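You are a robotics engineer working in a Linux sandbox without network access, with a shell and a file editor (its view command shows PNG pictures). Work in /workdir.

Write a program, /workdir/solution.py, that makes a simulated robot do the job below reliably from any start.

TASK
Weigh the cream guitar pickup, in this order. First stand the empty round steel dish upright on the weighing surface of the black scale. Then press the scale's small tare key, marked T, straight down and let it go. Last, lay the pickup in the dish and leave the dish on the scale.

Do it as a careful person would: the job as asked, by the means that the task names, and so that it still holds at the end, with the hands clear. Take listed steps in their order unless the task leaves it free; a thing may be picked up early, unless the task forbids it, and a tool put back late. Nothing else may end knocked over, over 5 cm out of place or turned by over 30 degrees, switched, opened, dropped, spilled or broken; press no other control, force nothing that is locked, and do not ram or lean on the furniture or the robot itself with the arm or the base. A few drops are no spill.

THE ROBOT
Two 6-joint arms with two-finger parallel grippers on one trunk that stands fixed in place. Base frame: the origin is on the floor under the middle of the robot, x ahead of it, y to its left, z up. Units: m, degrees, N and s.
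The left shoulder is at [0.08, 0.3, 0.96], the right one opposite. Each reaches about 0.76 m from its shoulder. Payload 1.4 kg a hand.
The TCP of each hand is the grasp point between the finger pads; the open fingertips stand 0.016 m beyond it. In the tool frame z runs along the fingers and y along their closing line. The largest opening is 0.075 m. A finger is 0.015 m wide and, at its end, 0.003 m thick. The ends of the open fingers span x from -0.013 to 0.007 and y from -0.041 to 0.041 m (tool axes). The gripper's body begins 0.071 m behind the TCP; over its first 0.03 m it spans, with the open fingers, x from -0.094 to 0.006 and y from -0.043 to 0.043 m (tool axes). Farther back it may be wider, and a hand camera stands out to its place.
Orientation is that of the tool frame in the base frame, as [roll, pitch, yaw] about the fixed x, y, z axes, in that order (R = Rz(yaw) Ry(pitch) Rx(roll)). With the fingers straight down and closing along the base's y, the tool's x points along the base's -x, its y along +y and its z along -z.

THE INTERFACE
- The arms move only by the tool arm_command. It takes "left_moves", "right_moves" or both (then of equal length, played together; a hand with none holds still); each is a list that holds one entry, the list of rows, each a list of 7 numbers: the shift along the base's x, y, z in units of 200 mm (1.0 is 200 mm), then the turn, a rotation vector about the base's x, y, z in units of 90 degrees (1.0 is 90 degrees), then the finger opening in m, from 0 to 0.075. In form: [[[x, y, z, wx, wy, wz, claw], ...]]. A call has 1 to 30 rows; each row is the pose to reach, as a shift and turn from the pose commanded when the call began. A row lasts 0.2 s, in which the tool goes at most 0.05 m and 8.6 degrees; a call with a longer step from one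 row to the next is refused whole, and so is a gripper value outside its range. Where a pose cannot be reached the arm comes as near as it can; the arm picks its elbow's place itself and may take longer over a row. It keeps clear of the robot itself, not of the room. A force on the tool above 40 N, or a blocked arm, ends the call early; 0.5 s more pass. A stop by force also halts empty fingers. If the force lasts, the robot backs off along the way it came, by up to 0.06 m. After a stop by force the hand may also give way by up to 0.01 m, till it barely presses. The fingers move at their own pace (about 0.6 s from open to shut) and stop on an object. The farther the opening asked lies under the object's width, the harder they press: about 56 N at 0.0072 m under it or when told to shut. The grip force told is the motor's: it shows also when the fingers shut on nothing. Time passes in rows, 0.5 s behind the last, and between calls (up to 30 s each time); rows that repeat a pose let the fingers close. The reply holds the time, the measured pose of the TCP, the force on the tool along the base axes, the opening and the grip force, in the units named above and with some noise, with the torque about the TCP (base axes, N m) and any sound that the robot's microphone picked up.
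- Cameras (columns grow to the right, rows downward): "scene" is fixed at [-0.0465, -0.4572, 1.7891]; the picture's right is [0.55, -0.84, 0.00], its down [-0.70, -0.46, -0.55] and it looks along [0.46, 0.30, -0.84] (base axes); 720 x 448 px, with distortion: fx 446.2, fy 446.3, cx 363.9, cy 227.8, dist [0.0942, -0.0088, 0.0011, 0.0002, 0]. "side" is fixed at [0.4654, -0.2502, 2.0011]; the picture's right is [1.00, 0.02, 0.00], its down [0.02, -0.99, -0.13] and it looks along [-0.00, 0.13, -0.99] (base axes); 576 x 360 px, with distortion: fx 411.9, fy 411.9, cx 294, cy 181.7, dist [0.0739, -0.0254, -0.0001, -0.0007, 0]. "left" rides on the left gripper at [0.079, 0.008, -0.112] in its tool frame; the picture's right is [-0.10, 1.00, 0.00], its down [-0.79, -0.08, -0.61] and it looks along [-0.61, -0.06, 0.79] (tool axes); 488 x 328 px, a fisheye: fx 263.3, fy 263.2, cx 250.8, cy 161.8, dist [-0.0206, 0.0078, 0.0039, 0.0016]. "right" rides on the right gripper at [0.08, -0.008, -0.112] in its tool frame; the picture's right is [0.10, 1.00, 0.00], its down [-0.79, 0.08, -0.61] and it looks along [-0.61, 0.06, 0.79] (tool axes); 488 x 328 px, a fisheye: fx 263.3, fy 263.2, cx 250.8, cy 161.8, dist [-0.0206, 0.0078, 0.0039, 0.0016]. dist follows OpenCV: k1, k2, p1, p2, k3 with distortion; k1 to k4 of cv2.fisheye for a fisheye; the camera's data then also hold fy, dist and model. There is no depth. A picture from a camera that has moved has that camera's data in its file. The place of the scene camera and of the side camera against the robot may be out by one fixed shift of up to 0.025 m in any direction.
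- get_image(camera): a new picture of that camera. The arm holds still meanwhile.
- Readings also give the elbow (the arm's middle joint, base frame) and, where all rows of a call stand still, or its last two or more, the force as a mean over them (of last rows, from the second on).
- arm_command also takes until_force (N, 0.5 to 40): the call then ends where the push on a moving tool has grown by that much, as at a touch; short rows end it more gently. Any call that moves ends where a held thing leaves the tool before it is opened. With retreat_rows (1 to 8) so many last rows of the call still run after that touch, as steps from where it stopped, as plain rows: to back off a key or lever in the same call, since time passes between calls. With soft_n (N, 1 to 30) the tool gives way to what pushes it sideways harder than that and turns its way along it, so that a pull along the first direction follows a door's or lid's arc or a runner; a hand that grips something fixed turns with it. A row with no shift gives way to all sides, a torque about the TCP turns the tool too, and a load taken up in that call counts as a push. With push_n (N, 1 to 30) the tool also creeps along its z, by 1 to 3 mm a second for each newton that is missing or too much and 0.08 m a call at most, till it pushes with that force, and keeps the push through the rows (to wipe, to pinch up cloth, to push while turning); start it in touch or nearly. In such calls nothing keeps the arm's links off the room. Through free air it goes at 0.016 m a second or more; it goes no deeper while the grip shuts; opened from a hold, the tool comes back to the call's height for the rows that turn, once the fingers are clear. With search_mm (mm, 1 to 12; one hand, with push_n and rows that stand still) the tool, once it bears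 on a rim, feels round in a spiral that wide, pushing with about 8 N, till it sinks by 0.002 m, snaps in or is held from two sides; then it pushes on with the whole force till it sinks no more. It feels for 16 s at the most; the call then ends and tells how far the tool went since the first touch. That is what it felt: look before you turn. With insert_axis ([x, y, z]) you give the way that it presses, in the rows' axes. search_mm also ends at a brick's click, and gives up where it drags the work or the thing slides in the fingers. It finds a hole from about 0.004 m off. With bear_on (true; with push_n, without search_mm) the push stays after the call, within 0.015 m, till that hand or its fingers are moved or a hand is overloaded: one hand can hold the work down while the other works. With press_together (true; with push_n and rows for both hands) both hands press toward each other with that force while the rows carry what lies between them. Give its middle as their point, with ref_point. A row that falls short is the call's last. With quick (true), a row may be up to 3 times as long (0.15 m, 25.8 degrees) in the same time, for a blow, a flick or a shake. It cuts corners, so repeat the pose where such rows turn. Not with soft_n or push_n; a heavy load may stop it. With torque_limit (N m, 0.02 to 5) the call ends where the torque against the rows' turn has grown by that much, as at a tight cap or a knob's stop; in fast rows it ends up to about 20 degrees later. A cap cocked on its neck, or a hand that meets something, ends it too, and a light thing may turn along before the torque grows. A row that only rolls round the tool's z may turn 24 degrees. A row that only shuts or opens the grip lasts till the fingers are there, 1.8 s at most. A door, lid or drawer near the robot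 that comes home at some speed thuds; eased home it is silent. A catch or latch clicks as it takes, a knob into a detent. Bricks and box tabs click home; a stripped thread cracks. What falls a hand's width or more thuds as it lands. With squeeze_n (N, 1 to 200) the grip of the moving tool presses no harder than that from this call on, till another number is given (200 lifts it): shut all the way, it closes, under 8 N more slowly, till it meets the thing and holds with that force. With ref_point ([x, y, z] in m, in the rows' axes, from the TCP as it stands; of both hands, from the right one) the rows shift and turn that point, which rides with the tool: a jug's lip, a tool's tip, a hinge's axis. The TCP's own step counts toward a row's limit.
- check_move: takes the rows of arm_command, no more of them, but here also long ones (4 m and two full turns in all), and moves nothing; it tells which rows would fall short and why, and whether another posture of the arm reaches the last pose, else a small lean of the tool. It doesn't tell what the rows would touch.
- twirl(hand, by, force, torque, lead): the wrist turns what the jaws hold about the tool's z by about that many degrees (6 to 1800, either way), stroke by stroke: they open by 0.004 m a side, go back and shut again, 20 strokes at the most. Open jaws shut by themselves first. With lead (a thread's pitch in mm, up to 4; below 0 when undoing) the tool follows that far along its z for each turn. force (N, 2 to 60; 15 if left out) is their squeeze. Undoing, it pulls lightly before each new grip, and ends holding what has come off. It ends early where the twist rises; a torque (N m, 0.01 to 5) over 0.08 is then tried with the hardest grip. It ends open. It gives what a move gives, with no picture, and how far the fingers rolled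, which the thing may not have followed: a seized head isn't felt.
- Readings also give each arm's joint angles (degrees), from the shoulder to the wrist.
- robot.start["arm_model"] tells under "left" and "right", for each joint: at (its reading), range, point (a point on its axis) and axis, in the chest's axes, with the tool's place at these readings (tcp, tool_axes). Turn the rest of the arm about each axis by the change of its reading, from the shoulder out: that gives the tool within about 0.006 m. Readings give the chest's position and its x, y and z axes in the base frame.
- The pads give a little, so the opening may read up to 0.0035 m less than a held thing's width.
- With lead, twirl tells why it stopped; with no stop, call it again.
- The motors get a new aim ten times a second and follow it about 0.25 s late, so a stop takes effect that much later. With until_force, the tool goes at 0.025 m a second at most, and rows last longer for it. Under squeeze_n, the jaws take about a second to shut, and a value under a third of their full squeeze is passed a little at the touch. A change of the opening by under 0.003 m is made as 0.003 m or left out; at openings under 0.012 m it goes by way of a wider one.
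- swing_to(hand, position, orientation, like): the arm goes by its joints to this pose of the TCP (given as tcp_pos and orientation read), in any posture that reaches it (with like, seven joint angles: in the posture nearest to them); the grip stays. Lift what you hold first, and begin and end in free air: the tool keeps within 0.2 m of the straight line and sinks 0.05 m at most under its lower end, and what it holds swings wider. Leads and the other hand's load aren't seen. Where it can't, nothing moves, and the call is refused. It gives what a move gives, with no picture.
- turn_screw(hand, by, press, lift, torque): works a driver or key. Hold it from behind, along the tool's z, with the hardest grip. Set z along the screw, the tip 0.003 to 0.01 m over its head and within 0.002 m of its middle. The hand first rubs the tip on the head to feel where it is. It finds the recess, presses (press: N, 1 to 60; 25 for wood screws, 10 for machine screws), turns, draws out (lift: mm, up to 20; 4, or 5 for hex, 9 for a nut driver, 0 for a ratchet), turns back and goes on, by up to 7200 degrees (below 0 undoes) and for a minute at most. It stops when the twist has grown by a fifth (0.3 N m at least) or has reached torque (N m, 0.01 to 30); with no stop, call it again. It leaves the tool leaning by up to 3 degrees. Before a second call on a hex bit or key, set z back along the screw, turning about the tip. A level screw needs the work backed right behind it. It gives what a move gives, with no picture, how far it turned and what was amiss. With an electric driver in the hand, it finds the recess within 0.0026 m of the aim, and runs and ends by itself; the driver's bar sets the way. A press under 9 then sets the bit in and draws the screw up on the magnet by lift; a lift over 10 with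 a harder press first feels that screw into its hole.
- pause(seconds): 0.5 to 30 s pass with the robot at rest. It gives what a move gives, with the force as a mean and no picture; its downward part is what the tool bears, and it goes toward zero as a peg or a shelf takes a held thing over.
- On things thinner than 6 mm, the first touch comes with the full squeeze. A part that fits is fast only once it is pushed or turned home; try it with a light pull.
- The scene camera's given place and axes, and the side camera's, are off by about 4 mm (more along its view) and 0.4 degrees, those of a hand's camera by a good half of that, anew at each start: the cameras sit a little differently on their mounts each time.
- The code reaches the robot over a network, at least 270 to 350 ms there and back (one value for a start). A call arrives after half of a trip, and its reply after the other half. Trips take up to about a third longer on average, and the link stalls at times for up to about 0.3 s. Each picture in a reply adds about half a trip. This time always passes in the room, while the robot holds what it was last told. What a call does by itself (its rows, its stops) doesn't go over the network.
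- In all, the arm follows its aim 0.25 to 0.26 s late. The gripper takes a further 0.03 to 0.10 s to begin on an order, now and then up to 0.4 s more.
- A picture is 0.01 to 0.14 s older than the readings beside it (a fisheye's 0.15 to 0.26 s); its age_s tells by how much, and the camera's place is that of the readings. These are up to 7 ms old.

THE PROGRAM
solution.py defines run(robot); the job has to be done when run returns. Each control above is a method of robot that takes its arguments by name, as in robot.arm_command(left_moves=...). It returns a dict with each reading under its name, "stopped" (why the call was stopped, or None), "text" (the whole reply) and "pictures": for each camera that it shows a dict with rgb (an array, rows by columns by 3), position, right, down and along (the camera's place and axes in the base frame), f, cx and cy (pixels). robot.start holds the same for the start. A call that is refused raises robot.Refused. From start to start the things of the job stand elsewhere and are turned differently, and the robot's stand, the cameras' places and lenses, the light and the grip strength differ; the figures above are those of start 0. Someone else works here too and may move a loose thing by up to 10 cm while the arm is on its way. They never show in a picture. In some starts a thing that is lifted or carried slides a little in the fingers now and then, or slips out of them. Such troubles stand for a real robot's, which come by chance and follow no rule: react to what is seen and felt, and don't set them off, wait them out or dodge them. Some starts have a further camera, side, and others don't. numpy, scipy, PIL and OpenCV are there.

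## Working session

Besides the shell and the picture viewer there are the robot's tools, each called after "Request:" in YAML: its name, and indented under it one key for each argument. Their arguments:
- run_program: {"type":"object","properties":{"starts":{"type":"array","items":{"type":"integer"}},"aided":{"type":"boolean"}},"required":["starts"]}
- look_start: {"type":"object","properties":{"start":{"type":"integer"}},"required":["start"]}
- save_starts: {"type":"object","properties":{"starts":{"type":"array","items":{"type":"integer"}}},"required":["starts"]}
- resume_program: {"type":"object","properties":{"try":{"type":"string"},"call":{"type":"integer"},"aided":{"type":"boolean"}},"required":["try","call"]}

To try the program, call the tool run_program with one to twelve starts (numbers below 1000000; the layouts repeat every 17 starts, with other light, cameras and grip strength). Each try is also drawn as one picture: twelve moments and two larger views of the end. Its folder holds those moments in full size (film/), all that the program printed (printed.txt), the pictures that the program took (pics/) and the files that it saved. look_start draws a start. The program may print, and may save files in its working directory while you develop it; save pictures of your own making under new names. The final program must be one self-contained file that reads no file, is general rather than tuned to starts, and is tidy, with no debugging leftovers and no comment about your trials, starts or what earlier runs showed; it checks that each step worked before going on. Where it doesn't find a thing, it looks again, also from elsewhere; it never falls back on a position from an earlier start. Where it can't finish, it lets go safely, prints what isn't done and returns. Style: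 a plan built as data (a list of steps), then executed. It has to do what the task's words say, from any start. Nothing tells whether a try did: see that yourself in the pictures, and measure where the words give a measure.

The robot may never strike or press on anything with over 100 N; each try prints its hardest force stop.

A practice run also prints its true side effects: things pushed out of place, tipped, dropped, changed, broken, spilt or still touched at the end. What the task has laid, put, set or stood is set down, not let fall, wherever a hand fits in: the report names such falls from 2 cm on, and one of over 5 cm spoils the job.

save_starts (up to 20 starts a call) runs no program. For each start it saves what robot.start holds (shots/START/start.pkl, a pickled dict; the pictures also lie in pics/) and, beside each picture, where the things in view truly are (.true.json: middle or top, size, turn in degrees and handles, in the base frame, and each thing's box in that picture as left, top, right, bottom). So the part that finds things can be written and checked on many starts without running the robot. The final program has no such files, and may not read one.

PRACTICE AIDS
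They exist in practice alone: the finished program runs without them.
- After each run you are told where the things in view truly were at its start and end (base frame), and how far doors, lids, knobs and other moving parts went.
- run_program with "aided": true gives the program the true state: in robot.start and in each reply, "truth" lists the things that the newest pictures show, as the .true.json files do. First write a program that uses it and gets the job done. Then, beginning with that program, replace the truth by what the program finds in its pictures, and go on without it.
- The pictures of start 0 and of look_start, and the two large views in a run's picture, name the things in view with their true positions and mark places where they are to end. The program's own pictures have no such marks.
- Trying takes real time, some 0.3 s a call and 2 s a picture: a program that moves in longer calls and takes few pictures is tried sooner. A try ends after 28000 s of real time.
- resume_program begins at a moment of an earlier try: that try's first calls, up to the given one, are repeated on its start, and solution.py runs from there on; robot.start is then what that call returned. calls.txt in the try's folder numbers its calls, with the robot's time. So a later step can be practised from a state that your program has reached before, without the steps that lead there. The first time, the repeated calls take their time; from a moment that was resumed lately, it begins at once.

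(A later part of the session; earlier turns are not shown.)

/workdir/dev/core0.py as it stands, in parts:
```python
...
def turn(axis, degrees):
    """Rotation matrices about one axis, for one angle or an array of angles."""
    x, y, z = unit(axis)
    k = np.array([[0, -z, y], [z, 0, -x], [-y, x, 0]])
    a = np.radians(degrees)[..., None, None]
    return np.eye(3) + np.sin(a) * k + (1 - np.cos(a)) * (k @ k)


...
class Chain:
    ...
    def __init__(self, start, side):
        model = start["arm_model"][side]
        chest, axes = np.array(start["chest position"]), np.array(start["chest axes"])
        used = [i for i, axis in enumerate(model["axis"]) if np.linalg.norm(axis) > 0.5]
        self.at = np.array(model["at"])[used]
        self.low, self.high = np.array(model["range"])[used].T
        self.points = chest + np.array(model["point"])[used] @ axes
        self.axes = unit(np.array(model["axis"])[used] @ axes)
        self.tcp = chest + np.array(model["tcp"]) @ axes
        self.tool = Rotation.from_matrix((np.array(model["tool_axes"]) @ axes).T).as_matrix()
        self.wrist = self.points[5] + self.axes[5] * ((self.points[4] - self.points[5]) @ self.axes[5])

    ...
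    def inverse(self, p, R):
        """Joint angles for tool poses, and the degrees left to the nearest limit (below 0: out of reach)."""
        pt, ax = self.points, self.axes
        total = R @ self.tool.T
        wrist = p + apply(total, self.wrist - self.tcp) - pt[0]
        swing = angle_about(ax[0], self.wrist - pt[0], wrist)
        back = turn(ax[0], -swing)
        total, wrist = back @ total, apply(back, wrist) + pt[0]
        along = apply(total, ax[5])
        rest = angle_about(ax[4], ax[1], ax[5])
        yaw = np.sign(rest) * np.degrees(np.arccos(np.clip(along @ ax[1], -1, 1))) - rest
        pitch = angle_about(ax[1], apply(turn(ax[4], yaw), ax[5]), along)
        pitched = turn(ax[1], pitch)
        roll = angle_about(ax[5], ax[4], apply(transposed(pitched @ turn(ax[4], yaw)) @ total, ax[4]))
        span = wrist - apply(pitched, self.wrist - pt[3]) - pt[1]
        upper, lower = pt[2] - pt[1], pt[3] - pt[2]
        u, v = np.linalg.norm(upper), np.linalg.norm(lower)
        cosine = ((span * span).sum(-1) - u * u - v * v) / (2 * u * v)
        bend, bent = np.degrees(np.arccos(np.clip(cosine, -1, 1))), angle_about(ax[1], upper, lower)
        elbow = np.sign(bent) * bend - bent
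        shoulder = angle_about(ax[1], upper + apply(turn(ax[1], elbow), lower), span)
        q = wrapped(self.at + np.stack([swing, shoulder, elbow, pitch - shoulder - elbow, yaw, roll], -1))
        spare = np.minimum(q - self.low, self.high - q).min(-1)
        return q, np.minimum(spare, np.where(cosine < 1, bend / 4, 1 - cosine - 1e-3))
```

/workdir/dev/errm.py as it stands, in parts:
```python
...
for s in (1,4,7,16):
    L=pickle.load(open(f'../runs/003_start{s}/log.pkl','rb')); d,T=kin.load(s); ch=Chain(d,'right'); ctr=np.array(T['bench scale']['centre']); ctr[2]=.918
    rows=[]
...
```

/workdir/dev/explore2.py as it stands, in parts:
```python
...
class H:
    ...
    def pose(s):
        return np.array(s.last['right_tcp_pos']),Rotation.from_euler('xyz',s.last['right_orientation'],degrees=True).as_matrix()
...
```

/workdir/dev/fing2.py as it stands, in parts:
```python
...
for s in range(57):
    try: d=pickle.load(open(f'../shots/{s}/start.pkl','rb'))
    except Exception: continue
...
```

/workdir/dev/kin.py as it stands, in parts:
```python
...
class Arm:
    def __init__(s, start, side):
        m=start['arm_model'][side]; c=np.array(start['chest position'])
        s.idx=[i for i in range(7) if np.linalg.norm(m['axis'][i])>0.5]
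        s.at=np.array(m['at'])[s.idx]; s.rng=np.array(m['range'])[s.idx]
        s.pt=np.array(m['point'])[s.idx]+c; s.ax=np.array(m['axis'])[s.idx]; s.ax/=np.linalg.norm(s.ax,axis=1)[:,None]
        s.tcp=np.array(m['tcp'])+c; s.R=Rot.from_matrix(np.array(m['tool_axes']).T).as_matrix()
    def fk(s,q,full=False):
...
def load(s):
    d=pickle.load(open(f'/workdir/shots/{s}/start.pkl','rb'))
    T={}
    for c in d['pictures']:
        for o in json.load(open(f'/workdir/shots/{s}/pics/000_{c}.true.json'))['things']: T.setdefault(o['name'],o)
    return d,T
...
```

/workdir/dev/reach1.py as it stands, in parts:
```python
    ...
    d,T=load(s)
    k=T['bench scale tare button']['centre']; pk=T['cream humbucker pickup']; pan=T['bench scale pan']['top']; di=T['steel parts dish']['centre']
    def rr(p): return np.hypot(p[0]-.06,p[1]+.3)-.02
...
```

View /workdir/view/s.png

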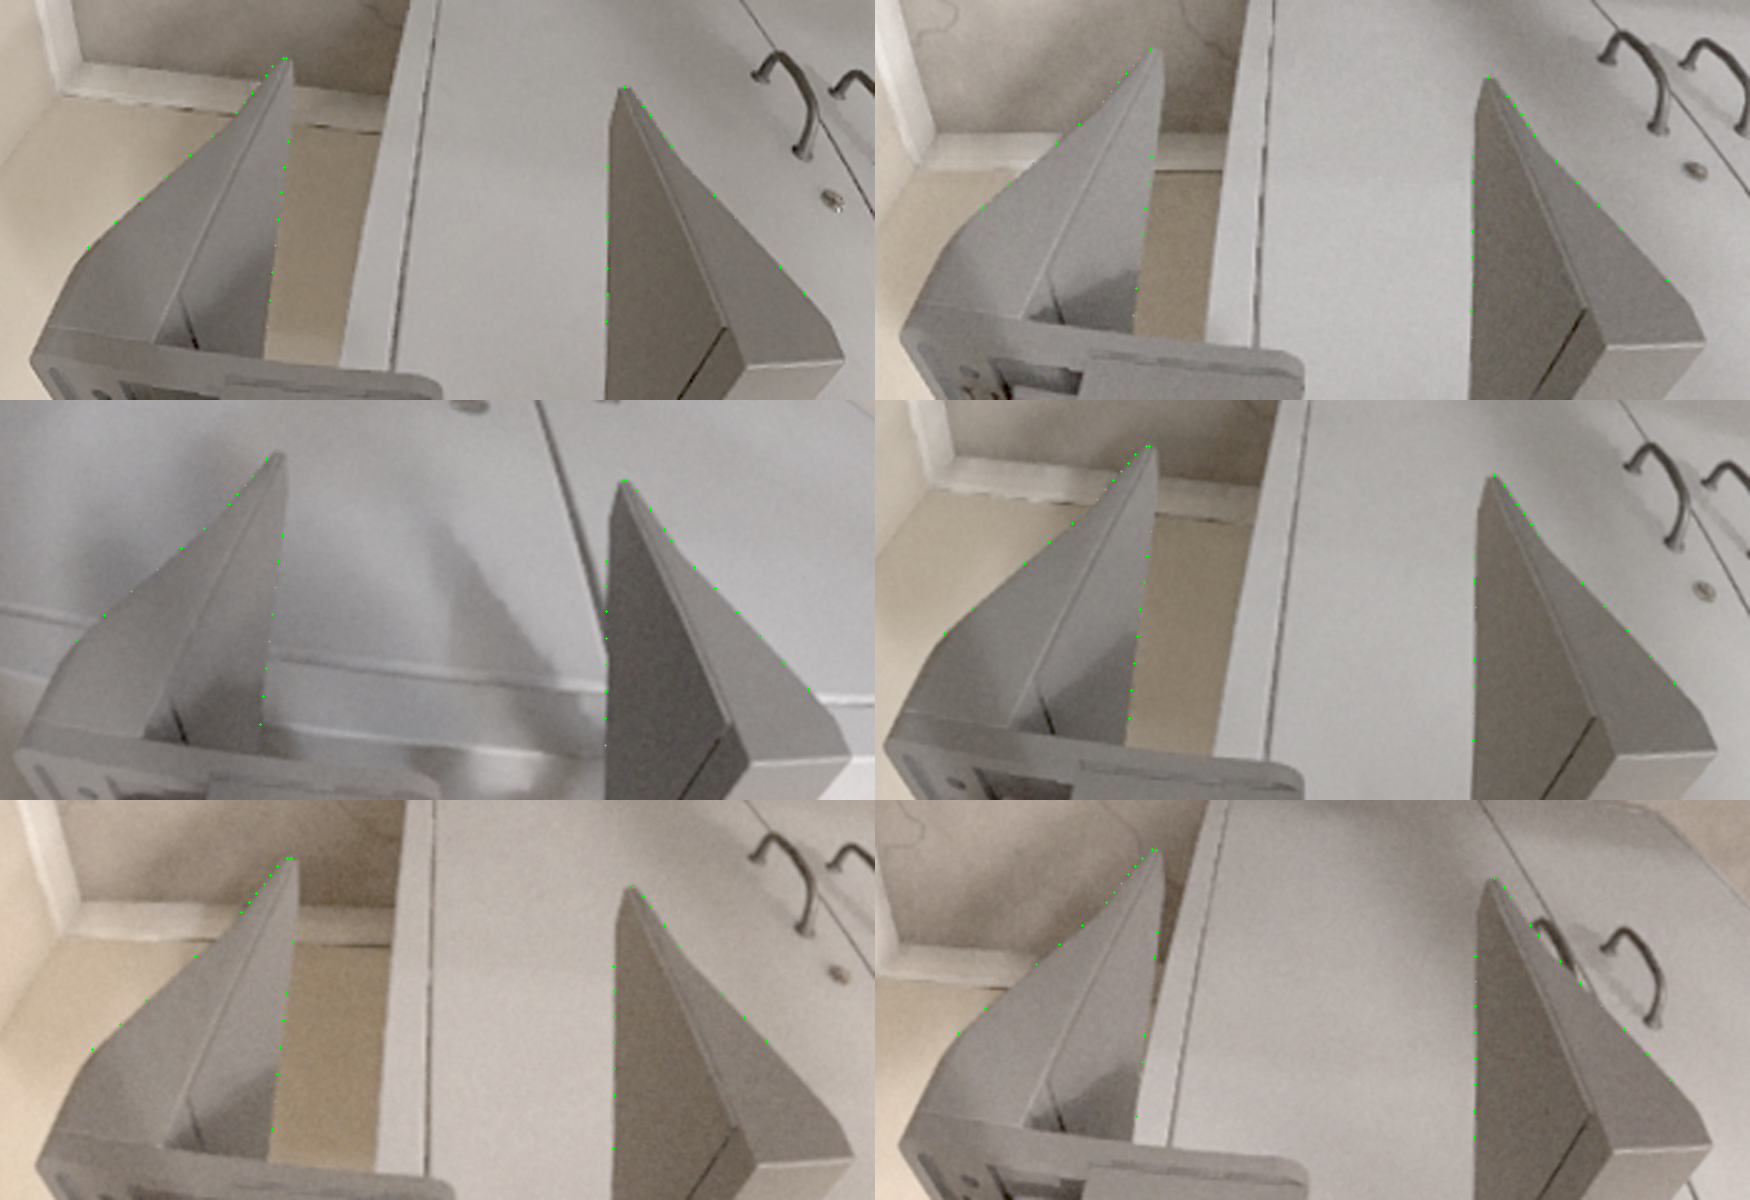

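```bash
cd /workdir/dev && cat > p1_head.py <<'EOF'
"""Weigh the guitar pickup: dish onto the scale, press the tare key, pickup into the dish.

The fixed cameras give a first idea of where things are; the hand camera measures them.
The scale serves as a calibration target for the arm, whose readings are some degrees off.
Tool poses are chosen from candidates by reach and clearance. PLAN, at the end, lists the steps.
Lengths are in metres, angles in degrees; a thing's pose is that of the middle of its foot.
"""
import copy
from collections import namedtuple

import cv2
import numpy as np
from scipy.spatial.transform import Rotation

HAND = "right"
BENCH_HEIGHT = 0.90  # nominal; the calibration measures it

# The scale, with x from its display toward its back.
SCALE_HALF = np.array([0.110, 0.085])
SCALE_HEIGHT = 0.018
SCALE_CORNER = 0.020
DISPLAY_MIDDLE = np.array([-0.0861, 0.0, SCALE_HEIGHT])
DISPLAY_HALF = np.array([0.01235, 0.0308])
KEY_TOP = np.array([-0.086, -0.055, SCALE_HEIGHT + 0.003])
PAN_MIDDLE = np.array([0.018, 0.0, SCALE_HEIGHT])

DISH_RIM, DISH_FLOOR, DISH_HEIGHT = 0.0735, 0.063, 0.042
DISH_FLARE = np.degrees(np.arctan2(DISH_RIM - DISH_FLOOR, DISH_HEIGHT))

PICKUP_HALF = np.array([0.034, 0.018])
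PICKUP_HEIGHT = 0.018
POLE_PITCH = 0.0102

# The hand, in tool axes. A finger's y counts outward from its pad.
WIDE_OPEN = 0.075
FINGER_BACK = np.array([[0.007, 0.0023, 0.0134], [0.007, 0.0069, -0.0124], [0.007, 0.0253, -0.057]])
FINGER_FRONT = np.array([[-0.0077, 0.0, 0.0134], [-0.0481, 0.0, -0.045]])

UP = np.array([0.0, 0.0, 1.0])
X_AXIS, Y_AXIS = np.array([1.0, 0.0, 0.0]), np.array([0.0, 1.0, 0.0])
FINGERS_DOWN = np.diag([-1.0, 1.0, -1.0])


class Trouble(Exception):
    """A step did not work out."""


# ---------------------------------------------------------------- geometry

def unit(v):
    v = np.asarray(v, float)
    return v / np.maximum(np.linalg.norm(v, axis=-1, keepdims=True), 1e-12)


def turn(axis, degrees):
    """Rotation matrices about one axis, for one angle or an array of angles."""
    x, y, z = unit(axis)
    k = np.array([[0, -z, y], [z, 0, -x], [-y, x, 0]])
    a = np.radians(degrees)[..., None, None]
    return np.eye(3) + np.sin(a) * k + (1 - np.cos(a)) * (k @ k)


def from_rotvec(degrees):
    return Rotation.from_rotvec(degrees, degrees=True).as_matrix()


def to_rotvec(R):
    return Rotation.from_matrix(R).as_rotvec(degrees=True)


def apply(R, v):
    return (R @ np.asarray(v, float)[..., None])[..., 0]


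def transposed(R):
    return np.swapaxes(R, -1, -2)


def angle_about(axis, a, b):
    """The signed angle that turns a to b about the axis."""
    return np.degrees(np.arctan2(np.cross(a, b) @ axis, (a * b).sum(-1) - (a @ axis) * (b @ axis)))


def wrapped(degrees, period=360.0):
    return (degrees + period / 2) % period - period / 2


def flat_distance(a, b):
    return np.linalg.norm((a - b)[..., :2], axis=-1)


def grid(*axes):
    """Every combination of the given values, as one flat array for each axis."""
    return [values.ravel() for values in np.meshgrid(*(np.array(a, float) for a in axes), indexing="ij")]


class Pose(namedtuple("Pose", "p R")):
    """A position and an orientation, or arrays of them."""

    def __matmul__(self, other):
        return Pose(self.at(other.p), self.R @ other.R)

    def at(self, point):
        return self.p + apply(self.R, point)

    def carry(self, points):
        """A whole set of points as each pose places it."""
        return self.p[..., None, :] + points @ transposed(self.R)

    def local(self, points):
        return (points - self.p) @ self.R

    def inverse(self):
        return Pose(-apply(transposed(self.R), self.p), transposed(self.R))

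    def shifted(self, by):
        p = self.p + by
        return Pose(p, np.broadcast_to(self.R, p.shape + (3,)))

    def take(self, index):
        return Pose(self.p[index], self.R[index])

    @property
    def yaw(self):
        return np.degrees(np.arctan2(self.R[..., 1, 0], self.R[..., 0, 0]))

    @property
    def tilt(self):
        return np.degrees(np.arccos(np.clip(self.R[..., 2, 2], -1, 1)))


def standing(x, y, z, yaw):
    x, y, z, yaw = np.broadcast_arrays(x, y, z, yaw)
    return Pose(np.stack([x, y, z], -1).astype(float), turn(UP, yaw))


def offset(six):
    """The pose made of a shift and a rotation vector."""
    return Pose(six[..., :3], from_rotvec(six[..., 3:]))


class Chain:
    """Forward and inverse kinematics of the arm, for single poses or arrays of them."""

    def __init__(self, start):
        model = start["arm_model"][HAND]
        chest, axes = np.array(start["chest position"]), np.array(start["chest axes"])
        used = [i for i, axis in enumerate(model["axis"]) if np.linalg.norm(axis) > 0.5]
        self.at = np.array(model["at"])[used]
        self.low, self.high = np.array(model["range"])[used].T
        self.points = chest + np.array(model["point"])[used] @ axes
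        self.axes = unit(np.array(model["axis"])[used] @ axes)
        self.tool = Pose(chest + np.array(model["tcp"]) @ axes,
                         from_rotvec(to_rotvec((np.array(model["tool_axes"]) @ axes).T)))
        self.wrist = self.points[5] + self.axes[5] * ((self.points[4] - self.points[5]) @ self.axes[5])

    def bearing(self, point):
        """The direction in which a point lies from the arm's foot."""
        return angle_about(UP, X_AXIS, point - self.points[0])

    def links(self, q):
        """The motion of each link from the model's posture to the joint angles q."""
        moved = [Pose(np.zeros(3), np.eye(3))]
        for i, (point, axis) in enumerate(zip(self.points, self.axes)):
            step = turn(axis, q[..., i] - self.at[i])
            moved.append(moved[-1] @ Pose(point - apply(step, point), step))
        return moved[1:]

    def forward(self, q):
        return self.links(q)[-1] @ self.tool

    def inverse(self, pose):
        """Joint angles for tool poses, and the degrees left to the nearest limit (below 0: out of reach)."""
        pt, ax = self.points, self.axes
        total = pose.R @ self.tool.R.T
        wrist = pose.p + apply(total, self.wrist - self.tool.p) - pt[0]
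        swing = angle_about(ax[0], self.wrist - pt[0], wrist)
        back = turn(ax[0], -swing)
        total, wrist = back @ total, apply(back, wrist) + pt[0]
        along = apply(total, ax[5])
        rest = angle_about(ax[4], ax[1], ax[5])
        yaw = np.sign(rest) * np.degrees(np.arccos(np.clip(along @ ax[1], -1, 1))) - rest
        pitch = angle_about(ax[1], apply(turn(ax[4], yaw), ax[5]), along)
        pitched = turn(ax[1], pitch)
        roll = angle_about(ax[5], ax[4], apply(transposed(pitched @ turn(ax[4], yaw)) @ total, ax[4]))
        span = wrist - apply(pitched, self.wrist - pt[3]) - pt[1]
        upper, lower = pt[2] - pt[1], pt[3] - pt[2]
        u, v = np.linalg.norm(upper), np.linalg.norm(lower)
        cosine = ((span * span).sum(-1) - u * u - v * v) / (2 * u * v)
        bend, bent = np.degrees(np.arccos(np.clip(cosine, -1, 1))), angle_about(ax[1], upper, lower)
        elbow = np.sign(bent) * bend - bent
        shoulder = angle_about(ax[1], upper + apply(turn(ax[1], elbow), lower), span)
        q = wrapped(self.at + np.stack([swing, shoulder, elbow, pitch - shoulder - elbow, yaw, roll], -1))
        spare = np.minimum(q - self.low, self.high - q).min(-1)
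        return q, np.minimum(spare, np.where(cosine < 1, bend / 4, 1 - cosine - 1e-3))
EOF
cat > p2_vision.py <<'EOF'


# ---------------------------------------------------------------- pictures

class Lens:
    """A camera's projection: a pinhole with distortion, or a fisheye."""

    def __init__(self, picture):
        self.focal = np.array([picture["f"], picture.get("fy", picture["f"])])
        self.middle = np.array([picture["cx"], picture["cy"]])
        self.dist = np.array(picture.get("dist", np.zeros(5)), float)
        self.fisheye = picture.get("model") == "fisheye"
        self.size = np.array(picture["rgb"].shape[1::-1])

    def pixels(self, points):
        """Where points given in the camera's axes appear."""
        x, y, z = np.moveaxis(points, -1, 0)
        k = self.dist
        if self.fisheye:
            r = np.hypot(x, y) + 1e-12
            a = np.arctan2(r, z)
            gain = a * np.polyval([k[3], k[2], k[1], k[0], 1], a * a) / r
            u, v = x * gain, y * gain
        else:
            x, y = x / np.maximum(z, 1e-3), y / np.maximum(z, 1e-3)
            r2 = np.minimum(x * x + y * y, 2)
            gain = np.polyval([k[4], k[1], k[0], 1], r2)
            u = x * gain + 2 * k[2] * x * y + k[3] * (r2 + 2 * x * x)
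            v = y * gain + 2 * k[3] * x * y + k[2] * (r2 + 2 * y * y)
        return np.stack([u, v], -1) * self.focal + self.middle


def given_pose(picture):
    axes = np.array([picture["right"], picture["down"], picture["along"]]).T
    return Pose(np.array(picture["position"]), from_rotvec(to_rotvec(axes)))


def sample(image, uv):
    """The image's values at an array of pixel positions; 0 outside it."""
    flat = np.clip(uv, -9, 9999).astype(np.float32).reshape(-1, uv.shape[-2], 2)
    return cv2.remap(image, flat, None, cv2.INTER_LINEAR).reshape(uv.shape[:-1] + image.shape[2:])


def blurred(image, sigma):
    return cv2.GaussianBlur(image, (0, 0), sigma)


class View:
    """A picture, the pose it was taken from, and the images that the searches work on."""

    def __init__(self, picture, pose=None):
        self.lens = Lens(picture)
        self.pose = given_pose(picture) if pose is None else pose
        rgb = picture["rgb"].astype(np.float32)
        self.grey = blurred(rgb.mean(2), 0.6)
        self.cream = blurred(np.log(np.maximum(rgb[..., 0] + rgb[..., 1] - rgb[..., 2], 0) + 60), 0.6)
        smooth = blurred(np.log(rgb + 25), 0.8)
        gy, gx = np.gradient(smooth, axis=(0, 1))
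        tensor = blurred(np.dstack([(gx * gx - gy * gy).mean(2), 2 * (gx * gy).mean(2),
                                    (gx * gx + gy * gy).mean(2)]), 0.8)
        strength = np.sqrt(tensor[..., 2:]) + 1e-6
        self.edges = tensor[..., :2] / (strength * (strength + 0.025))  # doubled direction, length 0 to 1
        self.free = cv2.erode((blurred(rgb.max(2), 1.0) > 4).astype(np.float32), np.ones((7, 7)),
                              borderType=cv2.BORDER_CONSTANT, borderValue=0)

    def project(self, points):
        return self.lens.pixels(self.pose.local(points))

    def hide(self, points):
        """Leave out what lies behind the convex body with these corners."""
        hull = cv2.convexHull(self.project(points).astype(np.int32))
        cv2.fillConvexPoly(self.free, hull, 0)
        cv2.polylines(self.free, [hull], True, 0, 9)

    def sees(self, uv):
        return sample(self.free, uv) > 0.99


def maximise(score, x, spread, rounds=9, tries=160):
    """Climb a score that takes many parameter rows at once; returns the best row and its score."""
    rng = np.random.default_rng(0)
    best, shape = np.array(x, float), np.diag(np.array(spread, float))
    for _ in range(rounds):
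        rows = np.vstack([best, best + rng.standard_normal((tries, len(best))) @ shape.T])
        values = score(rows)
        order = np.argsort(-values)
        best, top = rows[order[0]], values[order[0]]
        good = rows[order[:tries // 10]] - best
        shape = np.linalg.cholesky(0.7 * good.T @ good / len(good) + 0.1 * shape @ shape.T)
    return best, top


def peaks(values, radius, count):
    """Indices of the highest local maxima of a 2D array."""
    values = values.astype(np.float32)
    local = (values >= cv2.dilate(values, np.ones((2 * radius + 1,) * 2))) & (values > 0)
    return sorted(map(tuple, np.argwhere(local)), key=lambda i: -values[i])[:count]


def area(middle, half, step, z):
    """A level, square grid of points."""
    steps = np.arange(-half, half + step / 2, step)
    x, y = np.meshgrid(middle[0] + steps, middle[1] + steps)
    return np.stack([x, y, np.full_like(x, z)], -1)


def box_distance(points, half, corner=0.0):
    """Signed distance from a box about the origin, in as many dimensions as half has."""
    d = np.abs(points[..., :len(half)]) - half + corner
    return np.linalg.norm(np.maximum(d, 0), axis=-1) + np.minimum(d.max(-1), 0) - corner


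class Pattern:
    """The light and dark of a thing's flat top, round one light patch (the anchor)."""

    def __init__(self, points, shades, weights, anchor, period):
        used = weights > 0
        self.points, self.shades, self.weights = points[used], shades[used], weights[used] / weights.sum()
        self.anchor, self.period = anchor, period

    def score(self, view, poses):
        """Correlation with the picture for each pose, lowered where much is hidden or pale."""
        uv = view.project(poses.carry(self.points))
        w = self.weights * view.sees(uv)
        seen = w.sum(-1)
        w = w / (seen[..., None] + 1e-9)
        a, b = (v - (w * v).sum(-1, keepdims=True) for v in (sample(view.cream, uv), self.shades))
        spread = ((w * a * a).sum(-1) + 0.04 ** 2) * ((w * b * b).sum(-1) + 0.03 ** 2)
        return (w * a * b).sum(-1) / np.sqrt(spread) * np.minimum(1, seen / 0.7)

    def find(self, view, middle, half, z):
        """(score, pose) of the likely places within a square, best first, for a thing standing at height z."""
        points = area(middle, half, 0.003, z + self.anchor[2])
        uv = view.project(points)
        seen, shade = view.sees(uv).astype(np.float32), sample(view.cream, uv)
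        inner, outer = (blurred(shade * seen, s) / (blurred(seen, s) + 1e-6) for s in (3.5, 10))

        def poses(rows):
            placed = standing(rows[..., 0], rows[..., 1], z, rows[..., 2])
            return placed.shifted(-apply(placed.R, self.anchor * [1, 1, 0]))

        found = []
        for i in peaks((inner - outer - 0.03) * seen, 7, 4 + int(30 * half)):
            rows = np.stack(grid(points[i][0] + [-0.007, 0, 0.007], points[i][1] + [-0.007, 0, 0.007],
                                 np.arange(0, self.period, 12)), -1)
            values = self.score(view, poses(rows))
            if values.max() > 0.35:
                best, value = maximise(lambda r: self.score(view, poses(r)), rows[values.argmax()],
                                       [0.004, 0.004, 6], rounds=7, tries=80)
                found.append((value, poses(best)))
        return sorted(found, key=lambda hit: -hit[0])


def scale_pattern(laden):
    """A pale display on a black slab; when laden, without the part that the dish may hide."""
    points = area([0, 0], 0.126, 0.006, SCALE_HEIGHT).reshape(-1, 3)
    body = box_distance(points, SCALE_HALF, SCALE_CORNER)
    display = box_distance(points - DISPLAY_MIDDLE, DISPLAY_HALF)
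    shades = np.where(display < 0, 1.0, np.where(body < 0, 0.0, 0.5))
    weights = np.where(display < 0.012, 8.0, 1.0) * (body < 0.016)
    if laden:
        weights *= points[:, 0] < DISPLAY_MIDDLE[0] + 0.028
    return Pattern(points, shades, weights, DISPLAY_MIDDLE, 360)


def pickup_pattern():
    """Two cream bobbins side by side, each with six dark poles."""
    half = PICKUP_HALF[1] / 2
    x, y = grid((np.arange(-12, 12) + 0.5) * POLE_PITCH / 3, (np.arange(-8, 8) + 0.5) * half / 2.5)
    points = np.stack([x, y, np.full_like(x, PICKUP_HEIGHT)], -1)
    bobbin = box_distance(np.stack([x, np.abs(y) - half], -1), np.array([PICKUP_HALF[0], half]), half)
    pole = (np.abs(x) < 3 * POLE_PITCH) & (np.hypot(x % POLE_PITCH - POLE_PITCH / 2, np.abs(y) - half) < 0.002)
    shades = np.where(pole, 0.4, np.clip(0.5 - bobbin / 0.002, 0, 1))
    shades[(np.abs(y) < half / 2) & (np.abs(x) < PICKUP_HALF[0] - half)] = 1.0
    return Pattern(points, shades, 1.0 * (bobbin < 0.007), np.array([0, 0, PICKUP_HEIGHT]), 180)


def ring(radius, z, count):
    a = np.linspace(0, 2 * np.pi, count, endpoint=False)
    return np.stack([radius * np.cos(a), radius * np.sin(a), np.full(count, z)], -1)


class DishOutline:
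    """The dish is known by two circles: its rim, and the edge of its floor."""

    @staticmethod
    def score(view, poses, count=48):
        """How well edges in the picture run along the two circles, for each pose."""
        eye = poses.inverse().at(view.pose.p)[..., None, :]
        total = weight = 0
        for radius, z in ((DISH_RIM, DISH_HEIGHT - 0.001), (DISH_FLOOR, 0.002)):
            points = ring(radius, z, count)
            uv = view.project(poses.carry(points))
            tx, ty = np.moveaxis(unit(np.roll(uv, -1, -2) - np.roll(uv, 1, -2)), -1, 0)
            edge = sample(view.edges, uv)
            seen = view.sees(uv)
            if radius < DISH_RIM:
                at_rim = points + (eye - points) * (DISH_HEIGHT - z) / np.maximum(eye[..., 2:] - z, 1e-3)
                seen &= np.linalg.norm(at_rim[..., :2], axis=-1) < DISH_RIM - 0.003
            total = total + (seen * (edge[..., 0] * (ty * ty - tx * tx) - edge[..., 1] * 2 * tx * ty)).sum(-1)
            weight = weight + seen.sum(-1)
        return total / np.maximum(weight, 1.1 * count)

    def find(self, view, middle, half, z):
        """(score, pose) of the likely places within a square, best first, for a dish standing at height z."""
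        points = area(middle, half, 0.003 if view.lens.fisheye else 0.005, z)
        values = np.array([self.score(view, standing(*row.T, 0), 24) for row in points])
        found = []
        for i in peaks(values, 5, 4):
            best, value = maximise(lambda r: self.score(view, standing(r[:, 0], r[:, 1], z, 0)),
                                   points[i][:2], [0.004, 0.004], rounds=5, tries=60)
            found.append((value, standing(*best, z, 0)))
        return sorted(found, key=lambda hit: -hit[0])


SCALE, LADEN_SCALE, PICKUP, DISH = scale_pattern(False), scale_pattern(True), pickup_pattern(), DishOutline()
EOF
cat > t_fixed.py <<'EOF'
import time,sys,os
exec(open('p1_head.py').read()+open('p2_vision.py').read())
import kin
rows=[]
for s in range(int(sys.argv[1]),int(sys.argv[2])):
    if not os.path.exists(f'../shots/{s}/start.pkl'): continue
    d,T=kin.load(s); line=f'{s:3d}'
    for c in ('scene','side'):
        if c not in d['pictures']: continue
        v=View(d['pictures'][c]); t0=time.time()
        for nm,f in (('bench scale',SCALE),('cream humbucker pickup',PICKUP),('steel parts dish',DISH)):
            if nm not in T: T[nm]={'centre':np.array(T['bench scale pan']['top'])-[.018,0,0]}
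            H=f.find(v,[.62,-.22],.42,.9); H=[h for h in H if .35<h[1].p[0]<.85]; tr=np.array(T[nm]['centre'])
            good=[h for h in H if flat_distance(h[1].p,tr)<.05]; bad=[h for h in H if flat_distance(h[1].p,tr)>=.05]
            g=good[0][0] if good else 0; b=bad[0][0] if bad else 0
            line+=' | %.2f %.2f %2.0f%s'%(g,b,flat_distance(good[0][1].p,tr)*1e3 if good else -1,'*' if b>=g else ' ')
        line+=' %.1fs '%(time.time()-t0)
    print(line,flush=True)
EOF
(python3 t_fixed.py 0 28 > /tmp/a.txt & python3 t_fixed.py 28 57 > /tmp/b.txt; wait); cat /tmp/a.txt /tmp/b.txt
```

```text
  0 | 0.88 0.59  6  | 0.88 0.70  1  | 0.59 0.00  1  3.5s  | 0.90 0.59 14  | 0.88 0.65  8  | 0.65 0.30  8  2.6s 
  1 | 0.84 0.55 10  | 0.84 0.68 10  | 0.65 0.27 10  3.7s  | 0.91 0.64  7  | 0.94 0.66  2  | 0.56 0.36  4  3.3s 
  2 | 0.82 0.50 20  | 0.81 0.67 15  | 0.67 0.27 12  3.3s  | 0.90 0.58  4  | 0.94 0.73  2  | 0.58 0.25  2  3.0s 
  3 | 0.88 0.60 16  | 0.89 0.66 18  | 0.52 0.26 18  3.3s  | 0.89 0.57  8  | 0.92 0.67  7  | 0.64 0.31  7  3.1s 
  4 | 0.81 0.59 19  | 0.86 0.76 18  | 0.50 0.43 17  3.2s  | 0.82 0.66  3  | 0.86 0.69  6  | 0.62 0.45  8  3.0s 
  5 | 0.89 0.61  4  | 0.92 0.65  5  | 0.55 0.25  3  2.9s  | 0.67 0.61 12  | 0.80 0.64  6  | 0.64 0.35 11  3.4s 
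  6 | 0.79 0.58 17  | 0.89 0.63 16  | 0.40 0.34 13  3.8s  | 0.89 0.55  9  | 0.88 0.64  4  | 0.68 0.26  2  3.9s 
  7 | 0.85 0.58 19  | 0.86 0.67 17  | 0.35 0.29 15  4.4s  | 0.88 0.57  1  | 0.92 0.73  6  | 0.64 0.37  6  4.5s 
  8 | 0.86 0.59 21  | 0.85 0.69 14  | 0.62 0.00 11  2.5s  | 0.90 0.51 10  | 0.83 0.64  5  | 0.63 0.26  8  2.5s 
  9 | 0.78 0.55 15  | 0.76 0.67 12  | 0.64 0.38 11  2.4s  | 0.89 0.59  5  | 0.90 0.65 10  | 0.62 0.29 10  2.9s 
 10 | 0.79 0.60 13  | 0.80 0.69  7  | 0.60 0.36  9  3.0s  | 0.89 0.63  4  | 0.91 0.68  5  | 0.62 0.28  5  3.1s 
 11 | 0.85 0.60 17  | 0.80 0.75 14  | 0.68 0.00 10  2.8s  | 0.87 0.63  7  | 0.82 0.62  5  | 0.62 0.00  4  2.9s 
 12 | 0.82 0.58 18  | 0.81 0.64  9  | 0.62 0.00  5  2.6s  | 0.90 0.64  6  | 0.91 0.65  8  | 0.64 0.27  8  3.5s 
 13 | 0.53 0.59 15* | 0.85 0.59  5  | 0.39 0.32  1  4.4s  | 0.90 0.55  8  | 0.91 0.65  6  | 0.63 0.24  2  3.1s 
 14 | 0.82 0.56 16  | 0.80 0.66 10  | 0.58 0.00  6  2.9s  | 0.89 0.50  4  | 0.90 0.67  8  | 0.64 0.00  9  2.9s 
 15 | 0.87 0.56  8  | 0.90 0.64 10  | 0.53 0.19  8  3.0s  | 0.90 0.60  6  | 0.92 0.66  5  | 0.53 0.33  4  2.5s 
 16 | 0.60 0.47 36  | 0.00 0.65 -1* | 0.70 0.41 11  3.1s  | 0.89 0.58  4  | 0.86 0.68 10  | 0.69 0.27  7  3.5s 
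 17 | 0.86 0.55 32  | 0.86 0.71 27  | 0.61 0.00 24  2.9s  | 0.89 0.55  4  | 0.92 0.66  4  | 0.56 0.00  5  2.6s 
 18 | 0.86 0.55 10  | 0.85 0.71  5  | 0.60 0.00  2  3.0s  | 0.89 0.55  6  | 0.86 0.67  8  | 0.62 0.28  5  3.1s 
 19 | 0.79 0.50 29  | 0.81 0.72 16  | 0.69 0.39 12  2.7s  | 0.90 0.59  6  | 0.94 0.72  8  | 0.56 0.33  8  2.5s 
 20 | 0.85 0.59 16  | 0.88 0.65  6  | 0.65 0.36  5  2.1s  | 0.89 0.60  7  | 0.87 0.65  5  | 0.61 0.00  5  2.2s 
 21 | 0.87 0.57 20  | 0.80 0.72 15  | 0.63 0.36 15  2.3s  | 0.87 0.63  2  | 0.85 0.71  6  | 0.62 0.26  6  2.7s 
 22 | 0.84 0.56 14  | 0.77 0.68  5  | 0.61 0.35  2  2.5s  | 0.91 0.60  4  | 0.90 0.69  3  | 0.57 0.28  6  2.5s 
 23 | 0.85 0.61 23  | 0.82 0.67 11  | 0.70 0.30 10  2.3s  | 0.87 0.56 13  | 0.87 0.62  8  | 0.65 0.29  8  2.9s 
 24 | 0.82 0.56 14  | 0.83 0.70  5  | 0.63 0.00  2  3.2s  | 0.90 0.51  6  | 0.83 0.66  4  | 0.67 0.27  7  2.8s 
 25 | 0.84 0.58 20  | 0.86 0.67 20  | 0.56 0.00 19  3.1s  | 0.89 0.50  2  | 0.84 0.67  5  | 0.60 0.22  6  3.8s 
 26 | 0.88 0.53  7  | 0.81 0.66  8  | 0.34 0.25  8  3.7s  | 0.89 0.59  8  | 0.80 0.71  5  | 0.65 0.32  4  3.8s 
 27 | 0.77 0.59 40  | 0.72 0.64 20  | 0.61 0.35 14  3.7s  | 0.88 0.60 10  | 0.91 0.64  7  | 0.61 0.50  7  3.7s 
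 28 | 0.87 0.60 19  | 0.86 0.66 20  | 0.38 0.23 24  3.1s  | 0.90 0.68 12  | 0.86 0.70 10  | 0.61 0.31 10  2.9s 
 29 | 0.83 0.56 14  | 0.77 0.69  5  | 0.61 0.35  4  3.1s  | 0.87 0.66 10  | 0.94 0.71  4  | 0.65 0.28  5  3.6s 
 30 | 0.85 0.61  6  | 0.92 0.68 11  | 0.61 0.22  8  2.8s  | 0.89 0.61  7  | 0.92 0.66  8  | 0.63 0.34  7  2.7s 
 31 | 0.83 0.50 15  | 0.00 0.66 -1* | 0.76 0.27  4  3.2s  | 0.89 0.53  7  | 0.91 0.66  4  | 0.64 0.24  1  3.2s 
 32 | 0.86 0.61 23  | 0.77 0.66 13  | 0.73 0.26 12  3.3s  | 0.88 0.62  0  | 0.96 0.68  4  | 0.50 0.28  6  3.3s 
 33 | 0.81 0.63 14  | 0.86 0.64 18  | 0.41 0.24 15  3.1s  | 0.88 0.52  6  | 0.82 0.67  7  | 0.74 0.28  5  3.6s 
 34 | 0.87 0.59 23  | 0.88 0.65 18  | 0.62 0.00 13  3.9s  | 0.85 0.61  4  | 0.84 0.65  1  | 0.53 0.46  1  3.7s 
 35 | 0.87 0.60 23  | 0.84 0.75 21  | 0.47 0.29 23  3.3s  | 0.89 0.62  5  | 0.92 0.67  3  | 0.58 0.34  5  3.1s 
 37 | 0.84 0.55 10  | 0.81 0.66  6  | 0.63 0.29  5  2.8s  | 0.90 0.60  3  | 0.92 0.67  5  | 0.59 0.28  4  3.7s 
 38 | 0.86 0.56 10  | 0.83 0.67  2  | 0.60 0.35  3  2.7s  | 0.91 0.60  8  | 0.84 0.65  2  | 0.64 0.28  3  2.4s 
 39 | 0.83 0.56 17  | 0.82 0.71  8  | 0.68 0.34  5  2.8s  | 0.90 0.61 15  | 0.89 0.68 12  | 0.59 0.29 13  2.6s 
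 40 | 0.87 0.57 14  | 0.87 0.64 10  | 0.00 0.00 -1* 2.8s  | 0.88 0.56  4  | 0.92 0.64  1  | 0.57 0.28  2  3.1s 
 41 | 0.82 0.56 23  | 0.84 0.69 15  | 0.66 0.25 11  3.0s  | 0.91 0.59 13  | 0.91 0.66 11  | 0.65 0.28 12  2.7s 
 42 | 0.84 0.59 14  | 0.85 0.67  6  | 0.57 0.28  2  3.3s  | 0.88 0.51  7  | 0.87 0.65  3  | 0.62 0.35  4  3.0s 
 43 | 0.00 0.57 -1* | 0.75 0.54 16  | 0.63 0.40 13  3.1s  | 0.90 0.62  8  | 0.90 0.70  7  | 0.54 0.27  9  3.1s 
 44 | 0.86 0.68 12  | 0.89 0.64  5  | 0.61 0.00  5  3.1s  | 0.88 0.65  7  | 0.93 0.64  3  | 0.59 0.00  2  2.8s 
 45 | 0.85 0.62 29  | 0.85 0.68 31  | 0.55 0.00 28  2.5s  | 0.91 0.65  5  | 0.92 0.66  3  | 0.62 0.27  2  3.2s 
 46 | 0.91 0.65  4  | 0.86 0.69  6  | 0.41 0.29 11  2.8s  | 0.91 0.65  6  | 0.92 0.72  3  | 0.58 0.29  6  3.9s 
 47 | 0.91 0.59 19  | 0.89 0.68 22  | 0.45 0.29 28  4.3s  | 0.90 0.59  5  | 0.93 0.67  3  | 0.51 0.26  5  4.2s 
 48 | 0.85 0.56  5  | 0.85 0.65  9  | 0.59 0.00  7  4.2s  | 0.90 0.54  3  | 0.88 0.68  3  | 0.62 0.28  6  3.5s 
 49 | 0.88 0.57 20  | 0.89 0.65 22  | 0.47 0.23 20  2.9s  | 0.88 0.60  5  | 0.91 0.68  2  | 0.55 0.34  6  2.9s 
 50 | 0.82 0.56 24  | 0.82 0.70 18  | 0.57 0.00 17  2.2s  | 0.90 0.61  8  | 0.93 0.67  5  | 0.62 0.29  5  2.2s 
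 51 | 0.84 0.52 15  | 0.84 0.66 12  | 0.67 0.00 10  2.4s  | 0.86 0.57  5  | 0.75 0.61  3  | 0.66 0.28  4  2.2s 
 52 | 0.78 0.54 22  | 0.81 0.68 14  | 0.48 0.37 13  2.3s  | 0.89 0.63  5  | 0.91 0.67  4  | 0.62 0.28  5  3.3s 
 53 | 0.90 0.61 10  | 0.84 0.66 10  | 0.48 0.20 11  2.8s  | 0.89 0.58  1  | 0.95 0.72  4  | 0.59 0.28  3  2.8s 
 54 | 0.83 0.55 17  | 0.84 0.67  8  | 0.57 0.41  8  3.2s  | 0.90 0.60 10  | 0.90 0.67  6  | 0.60 0.27  6  2.9s 
 55 | 0.87 0.58 14  | 0.85 0.66  9  | 0.57 0.00 12  2.9s  | 0.77 0.55  8  | 0.85 0.70  4  | 0.61 0.00  6  3.7s 
 56 | 0.88 0.60  4  | 0.86 0.66  2  | 0.46 0.21  2  3.6s  | 0.88 0.57 10  | 0.91 0.67  7  | 0.63 0.27  6  3.6s 
```

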